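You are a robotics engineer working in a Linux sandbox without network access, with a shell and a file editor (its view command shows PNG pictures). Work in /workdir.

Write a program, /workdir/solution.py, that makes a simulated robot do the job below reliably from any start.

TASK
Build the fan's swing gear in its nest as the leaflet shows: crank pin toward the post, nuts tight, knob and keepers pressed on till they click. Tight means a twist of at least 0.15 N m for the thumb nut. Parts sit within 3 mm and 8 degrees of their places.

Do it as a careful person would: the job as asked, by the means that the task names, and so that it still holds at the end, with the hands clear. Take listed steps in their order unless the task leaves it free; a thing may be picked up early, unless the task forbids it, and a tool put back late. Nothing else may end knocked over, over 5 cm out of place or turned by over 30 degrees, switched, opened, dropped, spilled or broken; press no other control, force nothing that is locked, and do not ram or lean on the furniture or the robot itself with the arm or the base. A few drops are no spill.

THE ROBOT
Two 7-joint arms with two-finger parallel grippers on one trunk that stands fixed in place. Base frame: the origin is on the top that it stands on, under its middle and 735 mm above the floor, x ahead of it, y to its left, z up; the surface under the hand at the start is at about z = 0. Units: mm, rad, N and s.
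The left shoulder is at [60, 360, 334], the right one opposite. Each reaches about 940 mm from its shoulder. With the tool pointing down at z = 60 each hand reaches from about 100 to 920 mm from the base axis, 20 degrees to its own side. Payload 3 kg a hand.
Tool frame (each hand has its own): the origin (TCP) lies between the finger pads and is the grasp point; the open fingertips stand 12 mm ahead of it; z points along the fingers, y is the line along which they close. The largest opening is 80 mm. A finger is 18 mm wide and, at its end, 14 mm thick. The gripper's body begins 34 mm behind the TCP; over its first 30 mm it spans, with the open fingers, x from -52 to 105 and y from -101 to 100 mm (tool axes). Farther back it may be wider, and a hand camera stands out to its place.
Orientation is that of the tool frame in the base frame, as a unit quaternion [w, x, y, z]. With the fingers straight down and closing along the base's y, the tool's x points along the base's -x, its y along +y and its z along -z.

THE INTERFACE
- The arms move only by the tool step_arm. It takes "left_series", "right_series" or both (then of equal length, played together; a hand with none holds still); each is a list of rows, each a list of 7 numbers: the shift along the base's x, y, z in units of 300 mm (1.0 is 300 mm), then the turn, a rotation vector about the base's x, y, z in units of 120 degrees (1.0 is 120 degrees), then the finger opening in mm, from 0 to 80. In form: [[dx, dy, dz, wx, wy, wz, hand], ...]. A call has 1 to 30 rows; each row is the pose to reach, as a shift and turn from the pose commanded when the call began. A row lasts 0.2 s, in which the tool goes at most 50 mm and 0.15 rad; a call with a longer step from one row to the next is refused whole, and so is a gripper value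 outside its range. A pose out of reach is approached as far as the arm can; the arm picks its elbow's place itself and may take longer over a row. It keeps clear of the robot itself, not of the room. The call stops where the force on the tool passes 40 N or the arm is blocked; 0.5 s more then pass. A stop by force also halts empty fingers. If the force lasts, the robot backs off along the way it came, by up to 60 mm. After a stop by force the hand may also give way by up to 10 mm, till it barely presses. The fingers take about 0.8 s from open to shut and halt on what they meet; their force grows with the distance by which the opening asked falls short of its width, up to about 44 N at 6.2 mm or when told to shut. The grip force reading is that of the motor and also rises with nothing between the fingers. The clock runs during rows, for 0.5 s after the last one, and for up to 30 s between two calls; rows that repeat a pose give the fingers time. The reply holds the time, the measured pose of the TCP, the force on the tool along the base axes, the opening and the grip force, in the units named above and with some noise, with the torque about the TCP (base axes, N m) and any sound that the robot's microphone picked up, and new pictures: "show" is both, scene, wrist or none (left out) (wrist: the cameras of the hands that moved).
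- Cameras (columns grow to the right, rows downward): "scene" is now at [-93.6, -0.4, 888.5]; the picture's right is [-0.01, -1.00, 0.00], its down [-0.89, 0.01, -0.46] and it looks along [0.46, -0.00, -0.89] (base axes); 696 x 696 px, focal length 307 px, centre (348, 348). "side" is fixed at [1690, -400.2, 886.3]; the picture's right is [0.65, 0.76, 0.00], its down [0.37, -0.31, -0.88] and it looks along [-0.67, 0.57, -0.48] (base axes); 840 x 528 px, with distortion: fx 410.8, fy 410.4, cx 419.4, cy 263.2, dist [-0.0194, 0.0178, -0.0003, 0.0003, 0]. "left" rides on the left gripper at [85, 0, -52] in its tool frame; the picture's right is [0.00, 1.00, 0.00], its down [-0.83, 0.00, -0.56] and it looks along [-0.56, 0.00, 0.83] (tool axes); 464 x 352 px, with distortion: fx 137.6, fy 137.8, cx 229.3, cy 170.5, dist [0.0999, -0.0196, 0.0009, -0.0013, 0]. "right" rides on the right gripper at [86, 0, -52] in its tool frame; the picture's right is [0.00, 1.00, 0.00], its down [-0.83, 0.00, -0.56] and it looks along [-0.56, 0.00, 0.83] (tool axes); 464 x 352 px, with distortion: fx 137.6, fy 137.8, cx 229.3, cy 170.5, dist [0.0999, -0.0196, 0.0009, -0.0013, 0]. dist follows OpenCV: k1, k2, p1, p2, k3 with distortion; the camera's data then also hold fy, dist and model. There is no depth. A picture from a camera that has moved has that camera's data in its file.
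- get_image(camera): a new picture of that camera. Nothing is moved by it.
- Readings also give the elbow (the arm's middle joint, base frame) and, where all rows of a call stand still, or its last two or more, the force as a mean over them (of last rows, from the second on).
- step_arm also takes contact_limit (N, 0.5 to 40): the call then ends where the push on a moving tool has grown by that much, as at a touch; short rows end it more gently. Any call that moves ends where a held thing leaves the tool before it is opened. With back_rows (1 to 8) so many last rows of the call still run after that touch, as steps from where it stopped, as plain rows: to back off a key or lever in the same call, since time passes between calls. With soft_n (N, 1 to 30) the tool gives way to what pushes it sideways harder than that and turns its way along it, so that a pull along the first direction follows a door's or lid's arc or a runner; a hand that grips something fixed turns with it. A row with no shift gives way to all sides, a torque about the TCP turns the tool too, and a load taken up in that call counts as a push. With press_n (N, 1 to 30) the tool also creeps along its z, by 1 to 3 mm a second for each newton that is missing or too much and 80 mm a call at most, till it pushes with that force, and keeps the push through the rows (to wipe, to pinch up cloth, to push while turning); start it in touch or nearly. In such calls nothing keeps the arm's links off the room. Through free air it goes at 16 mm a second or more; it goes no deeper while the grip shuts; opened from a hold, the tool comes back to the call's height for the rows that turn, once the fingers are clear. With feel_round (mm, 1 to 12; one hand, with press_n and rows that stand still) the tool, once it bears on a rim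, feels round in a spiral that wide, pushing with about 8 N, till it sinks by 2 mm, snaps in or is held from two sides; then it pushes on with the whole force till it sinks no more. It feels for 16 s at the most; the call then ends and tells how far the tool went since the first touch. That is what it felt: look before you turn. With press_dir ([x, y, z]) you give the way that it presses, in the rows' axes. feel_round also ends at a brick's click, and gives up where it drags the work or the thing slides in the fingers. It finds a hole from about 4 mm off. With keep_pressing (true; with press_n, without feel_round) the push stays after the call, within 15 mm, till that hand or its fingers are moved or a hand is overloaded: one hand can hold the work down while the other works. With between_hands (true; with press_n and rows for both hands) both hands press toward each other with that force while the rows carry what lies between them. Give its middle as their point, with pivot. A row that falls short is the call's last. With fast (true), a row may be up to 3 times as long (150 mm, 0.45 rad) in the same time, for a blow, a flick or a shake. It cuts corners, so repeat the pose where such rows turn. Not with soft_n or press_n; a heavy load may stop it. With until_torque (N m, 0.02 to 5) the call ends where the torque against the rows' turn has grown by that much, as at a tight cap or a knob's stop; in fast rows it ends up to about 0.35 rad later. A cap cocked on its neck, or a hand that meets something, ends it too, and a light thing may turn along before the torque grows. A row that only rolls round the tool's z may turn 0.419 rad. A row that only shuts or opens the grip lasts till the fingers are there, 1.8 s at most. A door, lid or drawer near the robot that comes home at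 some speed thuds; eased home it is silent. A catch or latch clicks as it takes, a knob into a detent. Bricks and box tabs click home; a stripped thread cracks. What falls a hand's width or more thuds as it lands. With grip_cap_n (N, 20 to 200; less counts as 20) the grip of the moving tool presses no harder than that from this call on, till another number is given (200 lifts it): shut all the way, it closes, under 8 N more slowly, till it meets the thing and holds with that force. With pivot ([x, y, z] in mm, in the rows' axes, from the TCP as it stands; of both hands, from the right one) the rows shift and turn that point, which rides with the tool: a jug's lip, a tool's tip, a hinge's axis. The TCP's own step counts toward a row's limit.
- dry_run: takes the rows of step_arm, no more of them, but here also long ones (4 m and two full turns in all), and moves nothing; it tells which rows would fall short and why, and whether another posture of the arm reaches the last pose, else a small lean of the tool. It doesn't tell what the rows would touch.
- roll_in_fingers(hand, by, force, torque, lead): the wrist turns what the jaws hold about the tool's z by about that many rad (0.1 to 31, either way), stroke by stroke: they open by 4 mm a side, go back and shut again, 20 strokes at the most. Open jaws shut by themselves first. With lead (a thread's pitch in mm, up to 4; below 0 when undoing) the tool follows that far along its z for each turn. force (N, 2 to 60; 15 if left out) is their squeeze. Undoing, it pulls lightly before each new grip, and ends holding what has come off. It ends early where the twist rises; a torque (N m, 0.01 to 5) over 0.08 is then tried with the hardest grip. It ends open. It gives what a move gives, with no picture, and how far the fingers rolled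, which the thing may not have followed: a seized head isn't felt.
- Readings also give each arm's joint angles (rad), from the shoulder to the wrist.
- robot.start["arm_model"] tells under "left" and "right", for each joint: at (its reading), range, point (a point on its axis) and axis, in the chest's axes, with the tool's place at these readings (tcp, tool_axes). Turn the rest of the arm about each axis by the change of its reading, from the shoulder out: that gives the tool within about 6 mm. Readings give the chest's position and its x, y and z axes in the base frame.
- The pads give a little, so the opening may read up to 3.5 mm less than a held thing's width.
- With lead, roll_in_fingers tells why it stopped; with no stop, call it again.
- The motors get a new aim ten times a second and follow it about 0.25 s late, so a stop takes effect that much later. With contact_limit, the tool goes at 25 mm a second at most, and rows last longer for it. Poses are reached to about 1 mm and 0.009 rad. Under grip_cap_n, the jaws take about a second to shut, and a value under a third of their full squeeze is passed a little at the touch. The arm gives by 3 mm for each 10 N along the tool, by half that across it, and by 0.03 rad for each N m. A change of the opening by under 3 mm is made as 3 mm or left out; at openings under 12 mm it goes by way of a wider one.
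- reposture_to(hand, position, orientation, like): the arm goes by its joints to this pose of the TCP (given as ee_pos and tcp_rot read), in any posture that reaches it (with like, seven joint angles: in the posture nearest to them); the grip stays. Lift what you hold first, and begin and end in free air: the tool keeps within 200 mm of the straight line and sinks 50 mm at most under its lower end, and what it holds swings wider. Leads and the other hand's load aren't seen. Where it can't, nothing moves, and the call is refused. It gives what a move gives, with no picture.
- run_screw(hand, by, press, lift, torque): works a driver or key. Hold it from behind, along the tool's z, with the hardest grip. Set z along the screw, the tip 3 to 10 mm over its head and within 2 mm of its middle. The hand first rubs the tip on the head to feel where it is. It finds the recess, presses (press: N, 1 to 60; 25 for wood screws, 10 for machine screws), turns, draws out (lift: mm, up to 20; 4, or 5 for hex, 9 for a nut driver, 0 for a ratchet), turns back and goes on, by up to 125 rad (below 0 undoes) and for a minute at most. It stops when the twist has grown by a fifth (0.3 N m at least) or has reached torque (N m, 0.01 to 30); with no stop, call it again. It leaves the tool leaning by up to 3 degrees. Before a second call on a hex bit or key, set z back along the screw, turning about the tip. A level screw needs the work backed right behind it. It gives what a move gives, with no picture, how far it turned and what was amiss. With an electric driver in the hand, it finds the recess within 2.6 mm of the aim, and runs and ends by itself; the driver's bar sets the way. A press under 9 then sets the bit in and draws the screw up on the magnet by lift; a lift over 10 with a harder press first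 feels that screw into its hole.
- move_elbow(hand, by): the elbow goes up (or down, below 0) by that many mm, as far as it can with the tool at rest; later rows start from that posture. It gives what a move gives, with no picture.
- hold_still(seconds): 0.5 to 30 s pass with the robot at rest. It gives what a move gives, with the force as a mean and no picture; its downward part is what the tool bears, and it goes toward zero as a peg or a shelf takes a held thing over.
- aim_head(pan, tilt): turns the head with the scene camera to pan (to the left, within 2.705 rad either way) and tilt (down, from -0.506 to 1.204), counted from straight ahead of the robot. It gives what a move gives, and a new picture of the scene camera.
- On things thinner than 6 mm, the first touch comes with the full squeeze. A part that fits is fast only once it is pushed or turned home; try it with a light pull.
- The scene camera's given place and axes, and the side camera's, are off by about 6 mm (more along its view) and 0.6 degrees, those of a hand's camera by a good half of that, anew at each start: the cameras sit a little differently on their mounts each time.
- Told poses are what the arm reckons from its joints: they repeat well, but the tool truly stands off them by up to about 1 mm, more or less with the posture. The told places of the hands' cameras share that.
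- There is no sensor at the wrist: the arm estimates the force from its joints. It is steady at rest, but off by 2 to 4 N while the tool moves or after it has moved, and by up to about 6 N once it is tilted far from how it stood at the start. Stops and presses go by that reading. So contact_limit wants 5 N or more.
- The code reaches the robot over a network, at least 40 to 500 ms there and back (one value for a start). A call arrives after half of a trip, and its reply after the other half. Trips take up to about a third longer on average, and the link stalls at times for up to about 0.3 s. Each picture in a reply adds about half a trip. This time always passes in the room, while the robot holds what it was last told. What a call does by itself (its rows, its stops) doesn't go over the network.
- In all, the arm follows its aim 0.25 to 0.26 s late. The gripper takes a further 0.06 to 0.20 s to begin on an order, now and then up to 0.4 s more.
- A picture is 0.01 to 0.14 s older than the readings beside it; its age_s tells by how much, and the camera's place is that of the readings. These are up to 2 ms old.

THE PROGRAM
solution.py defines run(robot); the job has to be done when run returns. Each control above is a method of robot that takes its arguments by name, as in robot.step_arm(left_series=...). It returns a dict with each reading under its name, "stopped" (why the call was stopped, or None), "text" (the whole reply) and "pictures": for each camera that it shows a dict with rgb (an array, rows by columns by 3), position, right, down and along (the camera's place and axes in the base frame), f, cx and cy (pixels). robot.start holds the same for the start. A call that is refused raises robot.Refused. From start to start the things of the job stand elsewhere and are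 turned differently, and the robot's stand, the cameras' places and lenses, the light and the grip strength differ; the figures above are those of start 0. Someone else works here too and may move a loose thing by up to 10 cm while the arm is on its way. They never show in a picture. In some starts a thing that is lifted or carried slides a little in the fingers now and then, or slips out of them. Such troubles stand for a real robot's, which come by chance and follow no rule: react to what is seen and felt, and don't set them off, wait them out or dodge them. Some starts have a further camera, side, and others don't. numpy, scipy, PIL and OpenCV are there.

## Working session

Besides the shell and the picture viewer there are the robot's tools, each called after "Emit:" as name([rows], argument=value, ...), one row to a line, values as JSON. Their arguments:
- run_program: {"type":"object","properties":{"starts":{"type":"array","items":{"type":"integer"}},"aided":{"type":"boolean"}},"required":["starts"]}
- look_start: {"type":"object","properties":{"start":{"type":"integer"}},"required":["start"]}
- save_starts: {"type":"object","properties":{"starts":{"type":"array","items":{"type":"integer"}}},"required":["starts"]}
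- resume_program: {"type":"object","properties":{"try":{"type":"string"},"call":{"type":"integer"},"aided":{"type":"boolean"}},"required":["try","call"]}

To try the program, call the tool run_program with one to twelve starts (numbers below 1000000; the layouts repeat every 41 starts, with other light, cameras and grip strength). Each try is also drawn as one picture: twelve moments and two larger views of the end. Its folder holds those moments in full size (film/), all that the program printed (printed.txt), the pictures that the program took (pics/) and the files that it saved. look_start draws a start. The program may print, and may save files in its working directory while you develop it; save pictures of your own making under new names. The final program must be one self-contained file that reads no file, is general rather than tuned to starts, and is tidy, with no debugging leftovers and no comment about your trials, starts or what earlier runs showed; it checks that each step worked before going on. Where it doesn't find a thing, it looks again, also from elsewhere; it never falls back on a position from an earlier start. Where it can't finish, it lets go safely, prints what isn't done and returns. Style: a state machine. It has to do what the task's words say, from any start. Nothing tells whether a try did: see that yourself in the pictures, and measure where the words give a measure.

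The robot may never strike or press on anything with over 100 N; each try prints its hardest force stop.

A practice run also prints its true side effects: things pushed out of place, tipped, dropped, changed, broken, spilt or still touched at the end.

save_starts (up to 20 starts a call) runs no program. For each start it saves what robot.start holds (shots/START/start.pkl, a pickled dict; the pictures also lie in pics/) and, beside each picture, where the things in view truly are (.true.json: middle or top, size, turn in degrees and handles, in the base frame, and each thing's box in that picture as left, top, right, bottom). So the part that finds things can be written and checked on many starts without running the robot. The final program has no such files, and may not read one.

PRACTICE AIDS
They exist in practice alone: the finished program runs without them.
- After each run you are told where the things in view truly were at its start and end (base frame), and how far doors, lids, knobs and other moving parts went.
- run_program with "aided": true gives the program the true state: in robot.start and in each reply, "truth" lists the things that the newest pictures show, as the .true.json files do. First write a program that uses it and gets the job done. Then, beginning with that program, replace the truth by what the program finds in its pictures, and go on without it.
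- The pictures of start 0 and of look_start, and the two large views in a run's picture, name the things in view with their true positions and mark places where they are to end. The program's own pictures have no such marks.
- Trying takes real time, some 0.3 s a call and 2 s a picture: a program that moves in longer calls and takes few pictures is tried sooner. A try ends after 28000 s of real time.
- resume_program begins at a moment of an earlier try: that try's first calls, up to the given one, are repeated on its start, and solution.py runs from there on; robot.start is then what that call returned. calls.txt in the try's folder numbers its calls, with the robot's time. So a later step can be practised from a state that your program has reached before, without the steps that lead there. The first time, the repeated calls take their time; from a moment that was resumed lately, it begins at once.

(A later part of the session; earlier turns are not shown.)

```bash
cd /workdir && ls && wc -l src/*.py dev/*.py && cat mk.sh && cat src/10_base.py src/20_kin.py
```

```text
dev
dump.py
mk.sh
pics
pr.sh
runs
shots
solution.py
src
start0
   129 src/10_base.py
   114 src/20_kin.py
   202 src/30_shapes.py
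   105 src/35_parts.py
   274 src/40_arm.py
   236 src/50_vision.py
   190 src/60_cell.py
   203 src/70_find.py
   106 src/75_scout.py
   209 src/80_plan.py
   441 src/90_job.py
    39 dev/base0.py
    18 dev/cell0.py
    13 dev/col0.py
    25 dev/geo.py
    96 dev/harness.py
    38 dev/kin0.py
    41 dev/load.py
    37 dev/run_drop.py
     4 dev/run_full.py
    15 dev/run_log.py
    48 dev/shapefit.py
    32 dev/simple.py
    36 dev/stub.py
    13 dev/tr.py
    12 dev/view.py
  2676 total
#!/bin/bash
# builds the practice solution: sources + harness + the run() given on stdin
cd /workdir; cat src/*.py dev/harness.py > solution.py; cat >> solution.py; python3 -c "import ast;ast.parse(open('solution.py').read())"
from collections import Counter, defaultdict, namedtuple
from contextlib import suppress
from functools import cached_property, lru_cache, partial
from itertools import islice, product

import cv2
import numpy as np
from scipy import ndimage
from scipy.spatial import ConvexHull
from scipy.spatial.transform import Rotation

HANDS = ('left', 'right')
OTHER = {'left': 'right', 'right': 'left'}
UP = np.array([0.0, 0.0, 1.0])
DOWN = np.diag([-1.0, 1.0, -1.0])


class Trouble(Exception):
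    """A step did not work; the state machine decides what to do about it."""


class NoView(Trouble):
    """No camera can be brought to see a place."""


# ---------------------------------------------------------------- geometry

def vec(*values):
    return np.array(values, float)


def unit(v):
    return v / np.maximum(np.linalg.norm(v, axis=-1, keepdims=True), 1e-9)


def rad(degrees):
    return np.radians(degrees)


def wrap(angle):
    return (angle + np.pi) % (2 * np.pi) - np.pi


def turn_about(angle, i, j):
    matrix = np.zeros(np.shape(angle) + (3, 3)) + np.eye(3)
    matrix[..., i, i] = matrix[..., j, j] = np.cos(angle)
    matrix[..., j, i] = np.sin(angle)
    matrix[..., i, j] = -np.sin(angle)
    return matrix


def rot_y(angle):
    return turn_about(angle, 2, 0)


def rot_z(angle):
    return turn_about(angle, 0, 1)


def rot_vec(v):
    return Rotation.from_rotvec(v).as_matrix()


def rot_log(matrix):
    return Rotation.from_matrix(matrix).as_rotvec()


class Pose:
    """A rigid placement: pose @ pose composes, pose(points) maps points."""

    def __init__(self, p=(0, 0, 0), R=np.eye(3)):
        self.p, self.R = np.array(p, float), np.array(R, float)

    def __matmul__(self, other):
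        return Pose(self(other.p), self.R @ other.R)

    def __call__(self, points):
        return np.asarray(points, float) @ self.R.T + self.p

    def inv(self):
        return Pose(-self.p @ self.R, self.R.T)

    def shifted(self, by):
        return Pose(self.p + by, self.R)

    def raised(self, by):
        return self.shifted(UP * by)

    def turned(self, R, about):
        return Pose(about + R @ (self.p - about), R @ self.R)

    @property
    def axis(self):
        return self.R[:, 2]

    @property
    def yaw(self):
        return float(np.arctan2(self.R[1, 0], self.R[0, 0]))


def tool_pose(p, yaw, lean=0.0):
    """Fingers down at p. At yaw 0 the camera looks ahead; a positive lean lifts the camera."""
    return Pose(p, rot_z(yaw) @ rot_y(lean) @ DOWN)


def tool_yaw(tool):
    return float(np.arctan2(-tool.R[0, 1], tool.R[1, 1]))


def angle_between(a, b):
    return float(np.arccos(np.clip(a @ b, -1, 1)))


def best_of(results):
    """The cheapest of some (cost, result) pairs, of which any may be None."""
    return min(filter(None, results), key=lambda pair: pair[0], default=None)


def cheapest(options, extra_cost, slack=0.3, patience=120):
    """Branch and bound over (cost, option) pairs. extra_cost(option) gives (more cost, result) or None."""
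    best_cost, best, left = np.inf, None, np.inf
    for cost, option in sorted(options, key=lambda pair: pair[0]):
        left -= 1
        if cost + slack >= best_cost or left < 0:
            break
        found = extra_cost(option)
        if found is not None and cost + found[0] < best_cost:
            best_cost, best, left = cost + found[0], found[1], patience
    return None if best is None else (best_cost, best)


# ---------------------------------------------------------------- the arms' kinematics
# Joint angles are those of the readings. The left arm is the right one's mirror image.

MIRROR = {'right': vec(1, 1, 1), 'left': vec(1, -1, 1)}
SHOULDER = vec(60, -360, 334)
JOINT_LOW = vec(-2.862, -1.728, -2.862, 0.105, -2.862, -0.576, -3.648)
JOINT_HIGH = vec(2.862, 1.728, 2.862, 3.037, 2.862, 3.124, 2.077)
UPPER_ARM, FOREARM, ELBOW_OFFSET, WRIST_OFFSET, HAND_LENGTH = 316.0, 384.0, 82.5, 88.0, 207.0

# Capsules round the links: frame, one end, other end, radius, number of spheres that stand for it.
TRUNK_LINKS = [('base', (0, 0, -334), (0, 0, -50), 60, 7), ('shoulder', (0, -62, 0), (0, 62, 0), 58, 4),
               ('upper', (0, 0, 96), (0, 0, 246), 60, 4)]
ELBOW_LINKS = [('elbow', (0, -58, 0), (0, 58, 0), 55, 3), ('forearm', (0, 0, -310), (0, 0, -210), 57, 3)]
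WRIST_LINKS = [('forearm', (0, 80, -200), (0, 80, -20), 32, 6), ('forearm', (0, -10, 0), (0, 70, 0), 48, 3),
               ('tool', (0, 0, -252), (0, 0, -140), 44, 4)]
HAND_LINKS = [('tool', (0, -73, -62), (0, 73, -62), 36, 6), ('tool', (78, 0, -69), (78, 0, -69), 33, 1),
              ('tool', (-12, 0, -85), (-12, 0, -59), 46, 2), ('tool', (0, -28, 8), (0, 28, 8), 12, 4)]
LINKS = TRUNK_LINKS + ELBOW_LINKS + WRIST_LINKS + HAND_LINKS
RADII = np.concatenate([[link[3]] * link[4] for link in LINKS]).astype(float)
ELBOW_FROM, WRIST_FROM, HAND_FROM = np.cumsum(
    [sum(link[4] for link in group) for group in (TRUNK_LINKS, ELBOW_LINKS, WRIST_LINKS)])


def link_frames(q):
    """Origin and axes of each link of the right arm, for one or many postures."""
    q = np.asarray(q, float)
    shoulder = rot_z(q[..., 0]) @ rot_y(q[..., 1])
    upper = shoulder @ rot_z(q[..., 2])
    elbow = upper @ rot_y(q[..., 3])
    forearm = elbow @ rot_z(q[..., 4])
    wrist = forearm @ rot_y(q[..., 5])
    at_elbow = SHOULDER + upper @ vec(ELBOW_OFFSET, 0, UPPER_ARM)
    at_wrist = at_elbow + elbow @ vec(-ELBOW_OFFSET, 0, FOREARM)
    at_shoulder = SHOULDER + 0 * at_elbow
    return {'base': (at_shoulder, np.eye(3) + 0 * upper), 'shoulder': (at_shoulder, shoulder),
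            'upper': (at_shoulder, upper), 'elbow': (at_elbow, elbow), 'forearm': (at_wrist, forearm),
            'tool': (at_wrist + wrist @ vec(-WRIST_OFFSET, 0, HAND_LENGTH), wrist @ rot_z(q[..., 6]))}


def forward(hand, q):
    """Position and axes of the tool."""
    p, R = link_frames(q)['tool']
    return p * MIRROR[hand], R * np.outer(MIRROR[hand], MIRROR[hand])


def arm_spheres(hand, q):
    frames = link_frames(q)
    centres = [frames[frame][0][..., None, :] + np.linspace(a, b, n) @ np.swapaxes(frames[frame][1], -1, -2)
               for frame, a, b, _, n in LINKS]
    return np.concatenate(centres, -2) * MIRROR[hand]


def postures(hand, tool, step=0.04):
    """All postures that reach a tool pose, in closed form, sampled along the last joint."""
    p, R = tool.p * MIRROR[hand], tool.R * np.outer(MIRROR[hand], MIRROR[hand])
    q7 = np.arange(JOINT_LOW[6], JOINT_HIGH[6], step)
    wrist = R @ rot_z(-q7)
    line = p - HAND_LENGTH * R[:, 2] + WRIST_OFFSET * wrist[:, :, 0] - SHOULDER
    span, line = np.linalg.norm(line, axis=1), unit(line)
    upper, fore = np.hypot(ELBOW_OFFSET, UPPER_ARM), np.hypot(ELBOW_OFFSET, FOREARM)
    upper_bend, fore_bend = np.arctan2(ELBOW_OFFSET, UPPER_ARM), np.arctan2(ELBOW_OFFSET, FOREARM)
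    across, along = (line * wrist[:, :, 0]).sum(1), line @ R[:, 2]
    found = []
    with np.errstate(invalid='ignore'):
        q4 = np.pi + upper_bend + fore_bend - np.arccos((upper ** 2 + fore ** 2 - span ** 2) / (2 * upper * fore))
        off_line = np.arccos((fore ** 2 + span ** 2 - upper ** 2) / (2 * fore * span)) + fore_bend
        for wrist_side in (1, -1):
            q6 = -np.arctan2(across, along) - wrist_side * np.arccos(np.cos(off_line) / np.hypot(across, along))
            forearm = wrist @ rot_y(-q6)
            z = forearm[:, :, 2]
            x = -unit(line - z * (line * z).sum(1)[:, None])
            y = np.cross(z, x)
            q5 = np.arctan2((forearm[:, :, 0] * y).sum(1), (forearm[:, :, 0] * x).sum(1))
            arm = np.stack([x, y, z], -1) @ rot_y(-q4)
            for side in (1, -1):
                q1 = np.arctan2(side * arm[:, 1, 2], side * arm[:, 0, 2])
                q3 = np.arctan2(side * arm[:, 2, 1], -side * arm[:, 2, 0])
                found.append(np.stack([q1, side * np.arccos(arm[:, 2, 2]), q3, q4, q5, wrap(q6), q7], 1))
        found = np.vstack(found)
        return found[((found > JOINT_LOW) & (found < JOINT_HIGH)).all(1)]


def jacobian(hand, q):
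    """Tool twist per joint, with 300 mm counted as one radian."""
    p, R = forward(hand, q + np.vstack([np.zeros(7), 1e-4 * np.eye(7)]))
    return np.hstack([(p[1:] - p[0]) / 300, rot_log(R[1:] @ R[0].T)]).T / 1e-4


def follow(hand, q, goal):
    """The postures along a straight tool move made with the least joint motion, or None."""
    path = [np.array(q, float)]
    for _ in range(80):
        p, R = forward(hand, path[-1])
        twist = np.r_[(goal.p - p) / 300, rot_log(goal.R @ R.T)]
        size = np.linalg.norm(twist)
        if size < 2e-3:
        J = jacobian(hand, path[-1])
        step = J.T @ np.linalg.solve(J @ J.T + 1e-5 * np.eye(6), twist * min(1, 0.08 / size))
        if np.abs(step).max() > 0.6:
            break
        path.append(path[-1] + step)
    return None


def joint_margin(q):
    return np.minimum(q - JOINT_LOW, JOINT_HIGH - q).min(-1)


def sphere_gap(a, radii_a, b, radii_b):
    distance = np.linalg.norm(a[..., :, None, :] - b[..., None, :, :], axis=-1)
    return (distance - radii_a[:, None] - radii_b).min((-1, -2))
```

```bash
cd /workdir && cat src/80_plan.py
```

```text
# ---------------------------------------------------------------- choosing a grip

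HEADINGS = rad(np.arange(0, 360, 10))
LEANS = rad(np.arange(-180, 180, 7.5))
# How far ahead of the TCP the grip point lies, how far the grip is moved up the part, and what that costs.
DEPTHS = [(6.0, 0.0, 0.0), (3.0, 0.0, 0.3), (8.5, 0.0, 0.6), (7.0, 4.0, 1.2)]
FACE_DEPTHS = [(6.0, 1.5), (10.0, 2.0), (14.0, 3.0)]
DETOUR, SPARE, MOST_DROP = 2.0, 2.0, 8.0


class Grip:
    """The tool's pose in a part's frame. twin is the grip with which a round part goes down just the same."""

    def __init__(self, pose, width, cost, twin=None):
        self.pose, self.width, self.cost, self.twin = pose, width, cost, twin or self
        self.wide, self.narrow = round(min(width + 11, 80)), round(max(width + 6, 13))


# A part is picked with a hand and a grip, and goes to its seat or down on the board for a new grip.
Plan = namedtuple('Plan', 'part hand grip opening pick_posture goal place_posture to_seat')


@lru_cache(None)
def grips_on(kind):
    """The grips across a part and, if it is round and short, those on its two faces."""
    plain = []
    places = [(kind.grip, kind.width, 0)] + [(z * UP, width, SPARE) for z, width in kind.spare]
    for (point, width, extra), lean, (ahead, up, cost) in product(places, LEANS, DEPTHS):
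        tool = tool_pose(point + up * np.sign(np.cos(lean)) * UP, 0, lean)
        plain.append(Grip(tool.shifted(-ahead * tool.axis), width, cost + extra))
    if kind.fits is None and kind.height < 30:
        for side, (ahead, cost) in product(SIDES, FACE_DEPTHS):
            tool = Pose(kind.shape.centre, rot_vec(vec(side * np.pi / 2, 0, 0)))
            plain.append(Grip(tool.shifted(-ahead * tool.axis), kind.height, cost))
    grips = [Grip(grip.pose.turned(rot_z(heading), kind.grip), grip.width, grip.cost, grip if kind.fits is None else None)
             for grip, heading in product(plain, HEADINGS if kind.sides is None else rad(kind.sides))]
    return grips + [Grip(kind.flip @ grip.pose, grip.width, grip.cost, grip.twin) for grip in grips if kind.two_ended]


def bite(kind, grip):
    """How far the pads lie on the part, in mm along the tool's x and z taken together."""
    pad = lattice(9, 0, 9, 0.5) + (0, grip.width / 2 - 0.4, FINGERTIP - 9)
    touching = pad[(kind.shape.distance(grip.pose([pad, pad * (1, -1, 1)])) < 0).all(0)]
    return np.linalg.norm(np.ptp(touching, axis=0)) if len(touching) else 0.0


@lru_cache(None)
def drawn_back(kind, grip, shift):
    """A grip moved by a shift in the tool's frame, with a cost for the hold that this loses."""
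    moved = Grip(grip.pose @ Pose(shift), grip.width, 0)
    hold = bite(kind, moved)
    moved.cost = grip.cost + 0.5 + 8 / hold if hold > 3 else np.inf
    return moved


def attitude(hand, tool):
    """A first guess at how awkward a tool pose is; infinite for one that is out of the question."""
    slant, roll = angle_between(tool.axis, -UP), abs(tool.R[2, 1])
    if slant > rad(68) or roll > 0.5:
        return np.inf
    return 2.2 * slant + 3 * roll + 0.15 * abs(wrap(tool_yaw(tool) - HANDY_YAW[hand]))


class Planner:
    """Searches the hands, and the ways to grip a part, for the move with the most room."""

    def __init__(self, cell, part, seat, shunned, others=None):
        self.cell, self.part, self.kind, self.seat, self.shunned = cell, part, part.kind, seat, shunned
        self.others = others or cell.things(part)
        self.picking = lru_cache(None)(self.picking)

    @cached_property
    def grips(self):
        """The grips on the part. On one that has fallen over they are raised where the fingers would meet the ground."""
        part, grips = self.part, []
        for grip in grips_on(self.kind):
            tool = part.pose @ grip.pose
            if attitude('left', tool) < np.inf:
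                tips = tool(fingertips(grip.wide))
                lack = (self.cell.ground(tips) + 1 - tips[:, 2]).max()
                if lack > 0.15 and part.pose.axis[2] < 0.7:
                    upward = tool.R[2] * (1, 0, 1)
                    shift = (lack * upward / (upward @ upward)).round(1)
                    twin = drawn_back(self.kind, grip.twin, tuple(shift))
                    grip = Grip(grip.pose @ Pose(shift), grip.width, twin.cost, twin)
                grips.append(grip)
        return grips

    def access(self, hand, grip, pose, opening, bodies, margin=0.0):
        """The cost of having the hand on a part at a pose, and the posture above it; None if it cannot be."""
        tool = pose @ grip.pose
        crowding = self.cell.crowding(tool, opening, bodies, margin)
        if crowding is None:
            return None
        lowest = min(tool(hand_points(opening))[:, 2].min(), Part(self.kind, pose).points[:, 2].min())
        found = self.cell.arms[hand].posture_for(tool, SAFE_HEIGHT - lowest)
        return found and (crowding + 0.5 * found[0], found[1])

    def failures(self, hand, tool):
        """How often a pick much like this one was tried before."""
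        return sum(hand == old_hand and np.linalg.norm(tool.p - old.p) < 30 and np.trace(tool.R @ old.R.T) > 2.75
                   for old_hand, old in self.shunned)

    def picking(self, hand, grip):
        """The cost of taking the part with a grip, the opening for that and the posture above it; or None."""
        def reach(opening):
            found = self.access(hand, grip, self.part.pose, opening, self.others + [self.part], 2.5)
            return found and (found[0], (opening, found[1]))

        found = cheapest([(0, grip.wide), (1.5, grip.narrow)], reach)
        if found:
            eye = (self.part.pose @ grip.pose).raised(20)(self.cell.lenses[hand].on_tool.p)
            return found[0] + 1.5 * any(body.hides(self.part.centre[None], eye)[0] for body in self.others), found[1]

    def placing(self, hand, grip, goals):
        """The best of some (cost, pose of the part): its cost, the pose and the posture above it; or None."""
        def reach(pose):
            found = self.access(hand, grip, pose, grip.narrow, self.others)
            return found and (found[0], (pose, found[1]))
        return cheapest([(cost + attitude(hand, pose @ grip.pose), pose) for cost, pose in goals], reach)

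    def search(self, goals, to_seat):
        """The best plan with its cost, or None. goals(grip) lists (cost, pose of the part)."""
        goals = lru_cache(None)(goals)

        @lru_cache(None)
        def least(hand, grip):
            return min((cost + attitude(hand, pose @ grip.pose) for cost, pose in goals(grip)), default=np.inf)

        @lru_cache(None)
        def placing(hand, grip):
            return self.placing(hand, grip, goals(grip))

        def complete(option):
            hand, grip = option
            start = self.picking(hand, grip)
            end = start and placing(hand, grip.twin)
            if end:
                goal = end[1][0] @ grip.twin.pose @ grip.pose.inv()
                return start[0] + end[0] - least(hand, grip.twin), Plan(self.part, hand, grip, *start[1], goal, end[1][1], to_seat)

        options = []
        for hand, grip in product(HANDS, self.grips):
            tool = self.part.pose @ grip.pose
            cost = attitude(hand, tool) + grip.cost + 0.1 * (hand != self.cell.active)
            if cost < np.inf:
                options.append((cost + 2 * self.failures(hand, tool) + least(hand, grip.twin), (hand, grip)))
        return cheapest(options, complete)

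    def to_seat(self):
        """A plan to fit the part. One that can stand is gripped from above, and a nut right along its axis."""
        slant = rad(1 if self.kind is NUT else 50 if self.kind.tilt == 0 else 180)
        turns = HEADINGS if self.kind.fits is None else rad(self.kind.fits)
        goals = [(0.0, self.seat @ Pose(R=rot_z(turn))) for turn in turns]
        return self.search(lambda grip: goals if angle_between(grip.pose.axis, -UP) <= slant else [], True)

    def goals_at(self, spot, grip):
        """The ways to put the part down at a spot, the cheaper the nearer they are to how it should rest.

        One that cannot stand is easiest to take up again with its top toward the robot.
        """
        goals = []
        for lean in rad(np.arange(-60, 61, 7.5)):
            tool = tool_pose((0, 0, 0), 0, lean)
            part = Part(self.kind, tool @ grip.pose.inv())
            bottom = part.points[:, 2].min()
            drop = max(bottom - tool(hand_corners(grip.narrow))[:, 2].min() + 1.2, 0)
            pose = part.pose.shifted(spot - part.centre * (1, 1, 0) + UP * (drop - bottom))
            tilt = np.arccos(np.clip(abs(pose.axis[2]) if self.kind.two_ended else pose.axis[2], -1, 1))
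            if drop < MOST_DROP:
                cost = DETOUR + 10 * abs(tilt - self.kind.tilt) + 0.4 * drop
                goals += [(cost, pose.turned(rot_z(turn), spot)) for turn in HEADINGS[::3]]
        return [(cost + self.kind.tilt * (1 + pose.axis[0]), pose) for cost, pose in goals]

    def can_be_fitted_from(self, spot):
        """Whether a part that cannot stand could go to its seat from where it would lie at a spot."""
        lying = Part(self.kind, Pose(R=rot_y(-self.kind.tilt)))
        lying.pose = lying.laid_down()
        lying.pose = lying.pose.shifted(spot - (*lying.centre[:2], lying.points[:, 2].min()))
        return Planner(self.cell, lying, self.seat, [], self.others).to_seat() is not None

    def open_spots(self):
        """Yields places on the board with much room round them, far enough apart to be worth trying each."""
        points = self.cell.board(lattice(130, 300, 0, 10))
        room = np.min([body.distance(points + 4 * UP) for body in self.others], 0)
        from_foot = np.hypot(points[:, 0] - SHOULDER[0], np.abs(points[:, 1]) + SHOULDER[1])
        from_edge = 160 - np.abs(points[:, 0] - self.cell.board.p[0])
        cost = np.linalg.norm(points - self.part.centre, axis=1) / 20 - np.minimum(from_foot, 320) / 5
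        cost -= np.minimum(room, 60) + np.minimum(from_edge, 60) / 2
        spots = []
        for point in points[cost.argsort()]:
            if len(spots) < 12 and all(np.linalg.norm(point - spot) > 70 for spot in spots):
                spots.append(point)
                if self.kind.tilt == 0 or self.can_be_fitted_from(point):
                    yield point

    def to_open_board(self):
        """A plan to put the part down so that it can be gripped in a better way."""
        return best_of(self.search(partial(self.goals_at, spot), False) for spot in islice(self.open_spots(), 2))

    def put_aside(self, plan):
        """A plan under way, changed so that the part goes down on the board."""
        for spot in self.open_spots():
            found = self.placing(plan.hand, plan.grip, self.goals_at(spot, plan.grip))
            if found:
                return plan._replace(goal=found[1][0], place_posture=found[1][1], to_seat=False)
        raise Trouble(f'no room to put the {self.kind.name} down')
```

```bash
cd /workdir && cat src/40_arm.py src/60_cell.py
```

```text
# ---------------------------------------------------------------- moving the arms

REST = vec(0.1, -0.35, 0, 2.05, 0, 1.45, 0)
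WITHDRAWN = vec(0.3, -0.55, 0, 1.4, 0, 1.9, 0)
# The robot keeps its arms out of these spheres round its mast and the backs of its two feet.
KEEP_OUT = np.vstack([np.linspace((0, 0, 0), (-110, 0, 900), 19), (10, 0, 40), (0, 360, 73), (0, -360, 73)])
KEEP_OUT_RADII = np.r_[np.full(19, 44.0), 70.0, 103.0, 103.0]
FOOT_RADIUS, FOOT_HEIGHT = 100.0, 165.0
OWN_GAP, OTHER_GAP = 30.0, 51.0
ROOM_GAPS = np.where(np.arange(len(RADII)) < HAND_FROM, 24.0, 12.0)
SAFE_HEIGHT, LOW_HEIGHT = 100.0, 30.0


class Arm:
    """One arm: straight moves, changes of posture, and what room it has for them."""

    def __init__(self, cell, hand):
        self.cell, self.robot, self.hand = cell, cell.robot, hand
        self.aim = self.tool
        self.opening = 80.0
        self.load = np.zeros((0, 3))

    def reading(self, name):
        return self.cell.reply[f'{self.hand}_{name}']

    @property
    def tool(self):
        w, x, y, z = self.reading('tcp_rot')
        return Pose(self.reading('ee_pos'), Rotation.from_quat([x, y, z, w]).as_matrix())

    @property
    def q(self):
        return vec(*self.reading('joint angles'))

    @property
    def width(self):
        return self.reading('grip_width')

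    @property
    def force(self):  #DEV
        return vec(*self.reading('ft_force'))  #DEV
  #DEV
    @property  #DEV
    def twist(self):
        return self.reading('moment')[2]

    @property
    def other(self):
        return self.cell.arms[OTHER[self.hand]]

    # -- room

    def room(self, q, other_q=None):
        """What is left, in mm, beyond the gaps to be kept from the robot, the wall and the leaflet."""
        q = np.atleast_2d(q)
        spheres = arm_spheres(self.hand, q)
        far, far_radii = spheres[:, WRIST_FROM:], RADII[WRIST_FROM:]
        moving, radii = spheres[:, ELBOW_FROM - 8:], RADII[ELBOW_FROM - 8:]
        other = arm_spheres(OTHER[self.hand], self.other.q if other_q is None else other_q)
        from_foot = np.hypot(far[..., 0] - SHOULDER[0], np.abs(far[..., 1]) + SHOULDER[1]) - FOOT_RADIUS
        foot = np.hypot(np.maximum(from_foot, 0), np.maximum(far[..., 2] - FOOT_HEIGHT, 0)) - far_radii
        gaps = [sphere_gap(spheres[:, :ELBOW_FROM], RADII[:ELBOW_FROM], far, far_radii) - OWN_GAP,
                sphere_gap(moving, radii, other, RADII) - OTHER_GAP,
                sphere_gap(moving, radii, KEEP_OUT, KEEP_OUT_RADII), foot.min(1),
                (self.cell.surroundings(moving) - radii - ROOM_GAPS[ELBOW_FROM - 8:]).min(1),
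                (spheres[:, ELBOW_FROM:HAND_FROM, 2] - RADII[ELBOW_FROM:HAND_FROM]).min(1) - 60]
        return np.min(gaps, 0)

    def room_alone(self, q):
        return self.room(q, WITHDRAWN)

    def awkwardness(self, q, room):
        """Low for postures with the elbow up, far from joint ends, obstacles and a stretched arm."""
        q = np.atleast_2d(q)
        margins = np.minimum(q - JOINT_LOW, JOINT_HIGH - q)
        sideways = np.abs(link_frames(q)['upper'][1][:, 2, 1])
        return (3 * sideways + 0.25 * np.abs(q[:, 2]) + 0.25 * np.abs(q[:, 4]) + 1.5 * (np.abs(q[:, 4]) > 1.5) + 0.05 * np.abs(q[:, 6] + 0.8)
                + 3 * np.maximum(1 - margins / 0.25, 0).sum(1) + 2 * np.maximum(1 - room / 25, 0)
                + 3 * np.maximum(1.1 - q[:, 3], 0))

    def outward(self, tool):
        return unit((tool.p - SHOULDER * MIRROR[self.hand]) * (1, 1, 0))

    def way_up(self, q, tool, rise):
        """The tool poses that lead up from a posture, and the posture at their end; None if there is no way.

        Close to its own foot the arm has to swerve outward, or set the hand upright, once it is above the low parts.
        """
        swerves = [[tool.raised(LOW_HEIGHT), Pose(tool.p + UP * rise + self.outward(tool) * by, R)]
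                   for R, by in product((tool.R, tool_pose(tool.p, tool_yaw(tool)).R), (35, 70))]
        least_room = min(self.room_alone(q)[0] - 2, -4)
        for way in [[tool.raised(rise)]] + (swerves if rise > LOW_HEIGHT else []):
            path = [q]
            for pose in way:
                path = None if path is None else follow(self.hand, path[-1], pose)
                if path is not None and (joint_margin(path).min() < 0.015 or self.room_alone(path).min() < least_room):
                    path = None
            if path is not None:
                return way, path[-1]
        return None

    def posture_for(self, tool, rise=0.0):
        """The handiest way to come down to a pose from `rise` above it: (cost, posture up there), or None."""
        q = postures(self.hand, tool, 0.08)
        q = q[(joint_margin(q) > 0.04) & (q[:, 3] > 0.65) & (np.abs(q[:, 2]) < 1.7)]
        if not len(q):
            return None
        room = self.room_alone(q)
        cost = self.awkwardness(q, room) + 0.12 * np.linalg.norm(q - self.q, axis=1)
        cost += np.select([room > 0, room > -6], [0, 3 - 0.5 * room], np.inf)
        found = self.way_up(q[cost.argmin()], tool, rise) if np.isfinite(cost.min()) else None
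        return found and (max(cost.min() - 0.6, 0) + 0.5 * (len(found[0]) - 1), found[1])

    # -- straight moves

    def rows(self, goal, step, hold, opening):
        shift, turn = goal.p - self.aim.p, rot_log(goal.R @ self.aim.R.T)
        count = int(np.clip(np.ceil(max(np.linalg.norm(shift) / step, np.linalg.norm(turn) / 0.12)), 1, 30 - hold))
        parts = np.minimum(np.arange(1, count + hold + 1) / count, 1)
        return [[*(shift * s / 300).tolist(), *(turn * s / np.radians(120)).tolist(), float(opening)] for s in parts]

    def play(self, rows, goal, **options):
        reply = self.cell.note(self.robot.step_arm(**{f'{self.hand}_series': rows}, **options))
        arrived = not reply['stopped'] and 'out of reach' not in reply['text']
        self.aim = goal if arrived and 'press_n' not in options else self.tool
        return arrived

    def move(self, goal, step=25.0, hold=0, opening=None, **options):
        """Moves straight to a pose. Returns whether the arm got there without a stop."""
        if opening is not None:
            self.opening = float(np.clip(opening, 0, 80))
        return self.play(self.rows(goal, step, hold, self.opening), goal, **options)

    def go(self, goal, step=25.0, slack=8.0, **options):
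        """A straight move through free air."""
        self.move(goal, step, **options)
        if self.cell.reply['stopped'] or np.linalg.norm(self.aim.p - goal.p) > slack:
            raise Trouble(f'the {self.hand} arm did not get through: {self.cell.reply["stopped"] or "out of reach"}')

    def set_opening(self, opening):
        self.move(self.aim, opening=opening)

    def turn(self, angle, about, **options):
        """Turns the tool round an upright line, anticlockwise from above."""
        pieces = int(abs(angle) / 1.5) + 1
        for _ in range(pieces):
            if not self.move(self.aim.turned(rot_z(angle / pieces), about), hold=2, **options):
                break

    def wind_back(self, stroke, about):
        """Turns the wrist back far enough for a clockwise stroke."""
        middle = (JOINT_LOW[6] + JOINT_HIGH[6]) / 2
        self.turn(max(stroke / 2 - (middle - self.q[6]) * MIRROR[self.hand][1], 0), about)

    def press(self, force, rows, **options):
        self.move(self.aim, hold=rows, press_n=force, press_dir=[0, 0, -1], **options)

    def roll(self, angle, torque, lead):
        """Turns what the fingers hold along a thread. Returns the angle, and whether the twist rose to the torque."""
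        reply = self.cell.note(self.robot.roll_in_fingers(hand=self.hand, by=angle, force=20, torque=torque, lead=lead))
        self.aim, self.opening = self.tool, self.width
        return reply.get('fingers rolled', 0), 'twist' in (reply['stopped'] or '')

    # -- changes of posture

    def outline(self, q):
        """Points round the hand and what it holds, for one or many postures."""
        p, R = forward(self.hand, q)
        points = np.vstack([self.load, hand_corners(self.opening)])
        return p[..., None, :] + points @ np.swapaxes(R, -1, -2)

    def lowest(self, q):
        return self.outline(q)[..., 2].min(-1)

    def is_free(self, q):
        return q[3] > 0.7 and joint_margin(q) > 0.05 and self.lowest(q) >= SAFE_HEIGHT and self.room(q)[0] >= 0

    def swing_is_free(self, a, b):
        """Whether the joints can run evenly from a to b with the hand and its load above the parts."""
        path = np.linspace(a, b, int(np.abs(b - a).max() / 0.06) + 3)
        p = forward(self.hand, path)[0]
        if np.linalg.norm(np.cross(p - p[0], unit(p[-1] - p[0])), axis=1).max() > 180:
            return False
        low = self.lowest(path)
        if p[:, 2].min() < p[[0, -1], 2].min() - 35 or low.min() < min(SAFE_HEIGHT, low[0], low[-1]) - 6:
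            return False
        room = self.room(path)
        return room.min() >= min(0, room[0], room[-1]) - 3

    def route(self, goal):
        """A chain of free swings to a posture, with as small a detour as can be found."""
        if self.swing_is_free(self.q, goal):
            return [goal]
        random = np.random.default_rng(0)
        for size in np.linspace(0.1, 0.8, 150):
            q = self.q + (goal - self.q) * random.uniform(0.25, 0.75)
            q = q + size * ((REST - q) * random.random(7) + random.normal(0, 0.15, 7))
            if self.is_free(q) and self.swing_is_free(self.q, q) and self.swing_is_free(q, goal):
                return [q, goal]
        return self.long_route(goal, random)

    def long_route(self, goal, random):
        """A chain of free swings, found by growing a random tree from each end."""
        trees = [[[self.q]], [[goal]]]
        for attempt in range(3000):
            own, other = trees[attempt % 2], trees[1 - attempt % 2]
            chain = own[random.integers(len(own))]
            toward = REST if random.random() < 0.6 else other[random.integers(len(other))][-1]
            q = chain[-1] + (toward - chain[-1]) * random.random() * (random.random(7) < 0.7)
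            q = np.clip(q + random.normal(0, random.choice([0.05, 0.2, 0.5]), 7), JOINT_LOW + 0.1, JOINT_HIGH - 0.1)
            if self.is_free(q) and self.swing_is_free(chain[-1], q):
                own.append(chain + [q])
                match = min(other, key=lambda branch: np.linalg.norm(branch[-1] - q))
                if self.swing_is_free(q, match[-1]):
                    whole = own[-1] + match[::-1]
                    return self.shortened(whole[::-1] if attempt % 2 else whole)
        raise Trouble(f'no way for the {self.hand} arm')

    def shortened(self, chain):
        stops, at = [], 0
        while at < len(chain) - 1:
            at = next((i for i in range(len(chain) - 1, at + 1, -1) if self.swing_is_free(chain[at], chain[i])), at + 1)
            stops.append(chain[at])
        return stops

    def swing_straight(self, q):
        """One even run of the joints. Where room is scarce the robot takes it only in pieces or as a straight move."""
        p, R = forward(self.hand, q)
        x, y, z, w = Rotation.from_matrix(R).as_quat().tolist()
        try:
            reply = self.cell.note(self.robot.reposture_to(
                hand=self.hand, position=p.tolist(), orientation=[w, x, y, z], like=q.tolist()))
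        except self.robot.Refused:
            if np.abs(q - self.q).max() < 0.4 and np.linalg.norm(p - self.tool.p) < 130:
                return self.go(Pose(p, R))
            self.swing_straight((self.q + q) / 2)
            return self.swing_straight(q)
        self.aim = self.tool if reply['stopped'] else Pose(p, R)
        if reply['stopped']:
            raise Trouble(f'the {self.hand} arm was stopped: {reply["stopped"]}')

    def swing(self, goal, slack=0.03):
        """Goes by the joints to a posture."""
        if np.abs(goal - self.q).max() > slack:
            for q in self.route(goal):
                self.swing_straight(q)

    def rise(self):
        """Lifts the hand and what it holds above everything on the table."""
        missing = SAFE_HEIGHT - self.lowest(self.q)
        if missing > 3:
            top, found = self.aim.raised(missing), self.way_up(self.q, self.aim, missing)
            for pose in found[0] if found else [top]:
                self.go(pose, slack=np.inf)
            if top.p[2] - self.aim.p[2] > 8:
                self.go(top.shifted(70 * self.outward(top)), slack=20)

    def come_down(self, tool, above, **options):
        """Goes from the safe height to some way above a pose."""
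        if np.linalg.norm((tool.p - self.aim.p)[:2]) > 15 and above < LOW_HEIGHT:
            self.go(tool.raised(LOW_HEIGHT), **options)
        self.go(tool.raised(above), 15, hold=1, **options)

    def withdraw(self):
        self.rise()
        self.swing(WITHDRAWN, 0.15)

    def travel(self, goal):
        """Goes to a posture over the table, after the other arm has made way."""
        self.other.withdraw()
        self.rise()
        self.swing(goal)


# ---------------------------------------------------------------- what is where

SIGHT, CLOSE_SIGHT = rad(28), rad(10)
VIEW_LEANS = rad(np.arange(-35, 36, 7))
LOOK_HEIGHT = 50.0
HANDY_YAW = {'left': rad(-40), 'right': rad(40)}
FOOT = Shape(Cylinder(74, 0, 400), Box((-150, 30), (-103, 103), (0, 18)), Box((-130, 0), (-85, 85), (0, 100)))
TRUNK = [Body(FOOT, Pose(SHOULDER * (1, side, 0))) for side in SIDES]
TRUNK.append(Body(Shape(Cylinder(53, 0, 70), Box((-150, 70), (-32, 32), (70, 500))), Pose()))


class Cell:
    """The robot and everything known about the table."""

    def __init__(self, robot):
        self.robot, self.reply = robot, robot.start
        self.arms = {hand: Arm(self, hand) for hand in HANDS}
        self.lenses = {hand: Lens(robot.start['pictures'][hand], self.arms[hand].tool) for hand in HANDS}
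        self.board = Pose((330, 0, BOARD_TOP))
        self.case = Body(CASE, self.board)
        self.loose, self.fitted = [], []
        self.active = 'left'
        self.clicked = 0

    def note(self, reply):
        """Keeps a move's readings, and counts the parts that were heard to click on and not to pop off again."""
        self.reply = reply
        heard = str(reply.get('heard'))
        self.clicked += heard.count('snap') + heard.count('click') - heard.count('pop')
        return reply

    def surroundings(self, points):
        """The distance to the leaflet and to the wall beside the table."""
        return np.minimum(self.leaflet().distance(points), points[..., 1] - self.board.p[1] - WALL_Y)

    def leaflet(self):
        return Body(LEAFLET, self.board @ LEAFLET_PLACE, 'any')

    def fixtures(self):
        return [Body(shape, self.board, 'wood') for shape in FIXTURES] + [Body(LABEL, self.board)]

    def scenery(self):
        return TRUNK + [self.leaflet()]

    def things(self, *but):
        return [body for body in (self.case, *self.fixtures(), *self.loose, *self.fitted) if body not in but]

    def ground(self, points):
        """The height of the board or table under some points."""
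        on_board = (np.abs(self.board.inv()(points)[..., :2]) < (160, 420)).all(-1)
        return self.board.p[2] - BOARD_TOP * ~on_board

    def height_of(self, body):
        """How far a body is above the ground."""
        return (body.points[:, 2] - self.ground(body.points)).min()

    def by_the_edge(self, body):
        return np.ptp(self.ground(body.points)) > 0

    def crowding(self, tool, opening, bodies, margin):
        """A cost for how near the hand comes to things on its way down to a pose; None if it would touch."""
        points = tool(hand_points(opening))
        points = points[points[:, 2] < SAFE_HEIGHT]
        if not len(points):
            return 0.0
        if min(Body(BOARD, self.board).distance(points).min(), points[:, 2].min() - self.board.p[2] + BOARD_TOP) < 0.8:
            return None
        swept = np.vstack([points + UP * up for up in (0, 5, 10, 16, 23, 31, 40, 50)])
        swept = swept[swept[:, 2] < SAFE_HEIGHT]
        gaps = vec(*[body.gap(swept if isinstance(body, Part) else points, 10)
                     for body in (*bodies, Body(BOARD_SIDES, self.board), self.leaflet())])
        return None if gaps.min() < 1.2 else 1.5 * ((1 - gaps / 10) ** 2).sum() + 3 * max(margin - gaps.min(), 0)

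    def travel(self, hand, posture):
        self.active = hand
        self.arms[hand].travel(posture)

    def hover(self, point, yaws, above, opening):
        """Brings the handiest hand, fingers down, to some way above a point. Returns its pose at the point."""
        def reach(option):
            found = self.arms[option[0]].posture_for(option[1], SAFE_HEIGHT + FINGERTIP - point[2])
            return found and (found[0], (*option, found[1]))

        found = cheapest([(0.4 * (hand != self.active) + 0.15 * abs(wrap(yaw - HANDY_YAW[hand])), (hand, tool_pose(point, yaw)))
                          for hand, yaw in product(HANDS, yaws)], reach)
        if found is None:
            raise Trouble(f'no hand reaches {point.round()}')
        hand, tool, posture = found[1]
        self.travel(hand, posture)
        self.arms[hand].set_opening(opening)
        self.arms[hand].come_down(tool, above, contact_limit=12)
        return tool

    def photo(self, hand):
        data = self.robot.get_image(camera=hand)['pictures'][hand]
        return Picture(data, self.lenses[hand], self.arms[hand].width)

    def viewpoint(self, hand, point, distance, yaw, lean, sight):
        """The tool pose from which the camera sees a point at the angle `sight` from the fingers' direction."""
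        tool = tool_pose((0, 0, 0), yaw, lean)
        return tool.shifted(point - tool(self.lenses[hand].on_tool.p + distance * vec(-np.sin(sight), 0, np.cos(sight))))

    def clears(self, tool):
        """Whether the open hand stays well above everything near it."""
        points = tool(hand_points(80)[::3])
        for body in self.things():
            near = np.linalg.norm((points - body.centre)[:, :2], axis=1) < body.shape.radius + 20
            if (points[near, 2] < body.points[:, 2].max() + 15).any():
                return False
        return True

    def look_at(self, point, distance, slant, sight=SIGHT, floor=SAFE_HEIGHT, hands=HANDS, yaw=None, unlike=()):
        """Takes a picture of a point at a slant from the vertical, from another side than some earlier ones."""
        others = [body for body in self.things() + self.scenery() if body.distance(point) > 6] + [Body(BOARD, self.board)]
        options = []
        for hand, heading, lean, farther in product(hands, rad(np.arange(-180, 180, 15)), VIEW_LEANS, range(0, 200, 15)):
            tool = self.viewpoint(hand, point, distance + farther, heading, lean, sight)
            eye = tool(self.lenses[hand].on_tool.p)
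            cost = 2 * abs(sight - lean - slant) + farther / 50 + 0.6 * (hand != self.active)
            cost += 0.15 * abs(wrap(heading - HANDY_YAW[hand])) if yaw is None else 2 * abs(wrap(heading - yaw))
            cost += sum(4 * max(0, 0.9 - angle_between(unit(eye - point), unit(old.camera.p - point))) for old in unlike)
            if tool(hand_corners(80))[:, 2].min() >= floor:
                options.append((cost, (hand, tool, eye)))

        def reach(option):
            hand, tool, eye = option
            rise = max(SAFE_HEIGHT - tool(hand_corners(80))[:, 2].min(), 0)
            found = self.clears(tool) and self.arms[hand].posture_for(tool, rise)
            if found:
                hidden = any(body.hides(point[None] - 3 * UP, eye)[0] for body in others)
                return found[0] + 3 * hidden, (hand, found[1], tool)

        found = cheapest(options, reach)
        if found is None:
            raise NoView(f'no view of {point.round()}')
        hand, posture, tool = found[1]
        self.travel(hand, posture)
        arm = self.arms[hand]
        if arm.opening < 70 or np.linalg.norm(arm.aim.p - tool.p) > 3:
            arm.come_down(tool, 0, opening=80, slack=40)
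        return self.photo(hand)

    # -- the case, and the cameras' errors

    def find_case(self, picture):
        """Searches a picture from high above for the case. Returns whether it is there."""
        shifts, found = lattice(130, 220, 0, 3.5), []
        for yaw in rad([-12, -6, 0, 6, 12]):
            case = Body(CASE, Pose(self.board.p, rot_z(yaw)))
            scores = picture.edge_match(case, shifts, every=8)
            found.append((scores.max(), case.pose.shifted(shifts[scores.argmax()])))
        pose, support = fit_body(Body(CASE, max(found, key=lambda f: f[0])[1]), [picture], (4, 4, 0, 0, 0, 0.06))
        if support > 0.4:
            self.board = self.case.pose = pose
        return support > 0.4

    def bare_board(self, picture):
        """The chroma of the board round the case."""
        pixels = picture.project(self.board(lattice(130, 200, 0, 8)))
        return picture.chroma[picture.indices(pixels)][picture.shows(pixels)]

    def calibrate(self, pictures):
        """Finds the case's place and each camera's error from pictures taken all round the case."""
        slopes, shifts, offsets = [], lattice(12, 12, 16, 2), []
        for picture in pictures:
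            offsets.append(shifts[picture.edge_match(self.case, shifts, self.fixtures(), 5).argmax()])
            slopes.append(np.hstack([np.eye(3)] + [-picture.told.R * (picture.lens is lens) for lens in self.lenses.values()]))
        prior = np.diag(1 / vec(10, 10, 0.5, 4, 4, 8, 4, 4, 8))
        x = np.linalg.lstsq(np.vstack(slopes + [prior]), np.concatenate(offsets + [np.zeros(9)]), rcond=None)[0]
        self.board = self.case.pose = self.case.pose.shifted(x[:3])
        for lens, shift in zip(self.lenses.values(), x[3:].reshape(2, 3)):
            lens.correction = lens.correction.shifted(shift)

        def place(x, picture, index):
            first = 6 + 6 * list(self.lenses.values()).index(picture.lens)
            camera = picture.told.shifted(x[18 + 3 * index:][:3]) @ picture.lens.correction @ nudge(x[first:first + 6])
            return camera.inv() @ self.case.pose @ nudge(x)

        views = [(picture, *picture.visible_edges(self.case, self.fixtures()), partial(place, picture=picture, index=i))
                 for i, picture in enumerate(pictures)]
        spread = [2, 2, 0.5, 0, 0, 0.02] + [2, 2, 3, 0.007, 0.007, 0.007] * 2 + [0.25] * 3 * len(pictures)
        x, support = fit_edges(views, spread, (3, 2.5, 2, 1.5, 1.5, 1.5))
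        self.board = self.case.pose = self.case.pose @ nudge(x)
        for lens, error in zip(self.lenses.values(), x[6:18].reshape(2, 6)):
            lens.correction = lens.correction @ nudge(error)
            lens.board_chroma = np.median(np.vstack(
                [self.bare_board(picture) for picture in pictures if picture.lens is lens]), 0)
        return support
```

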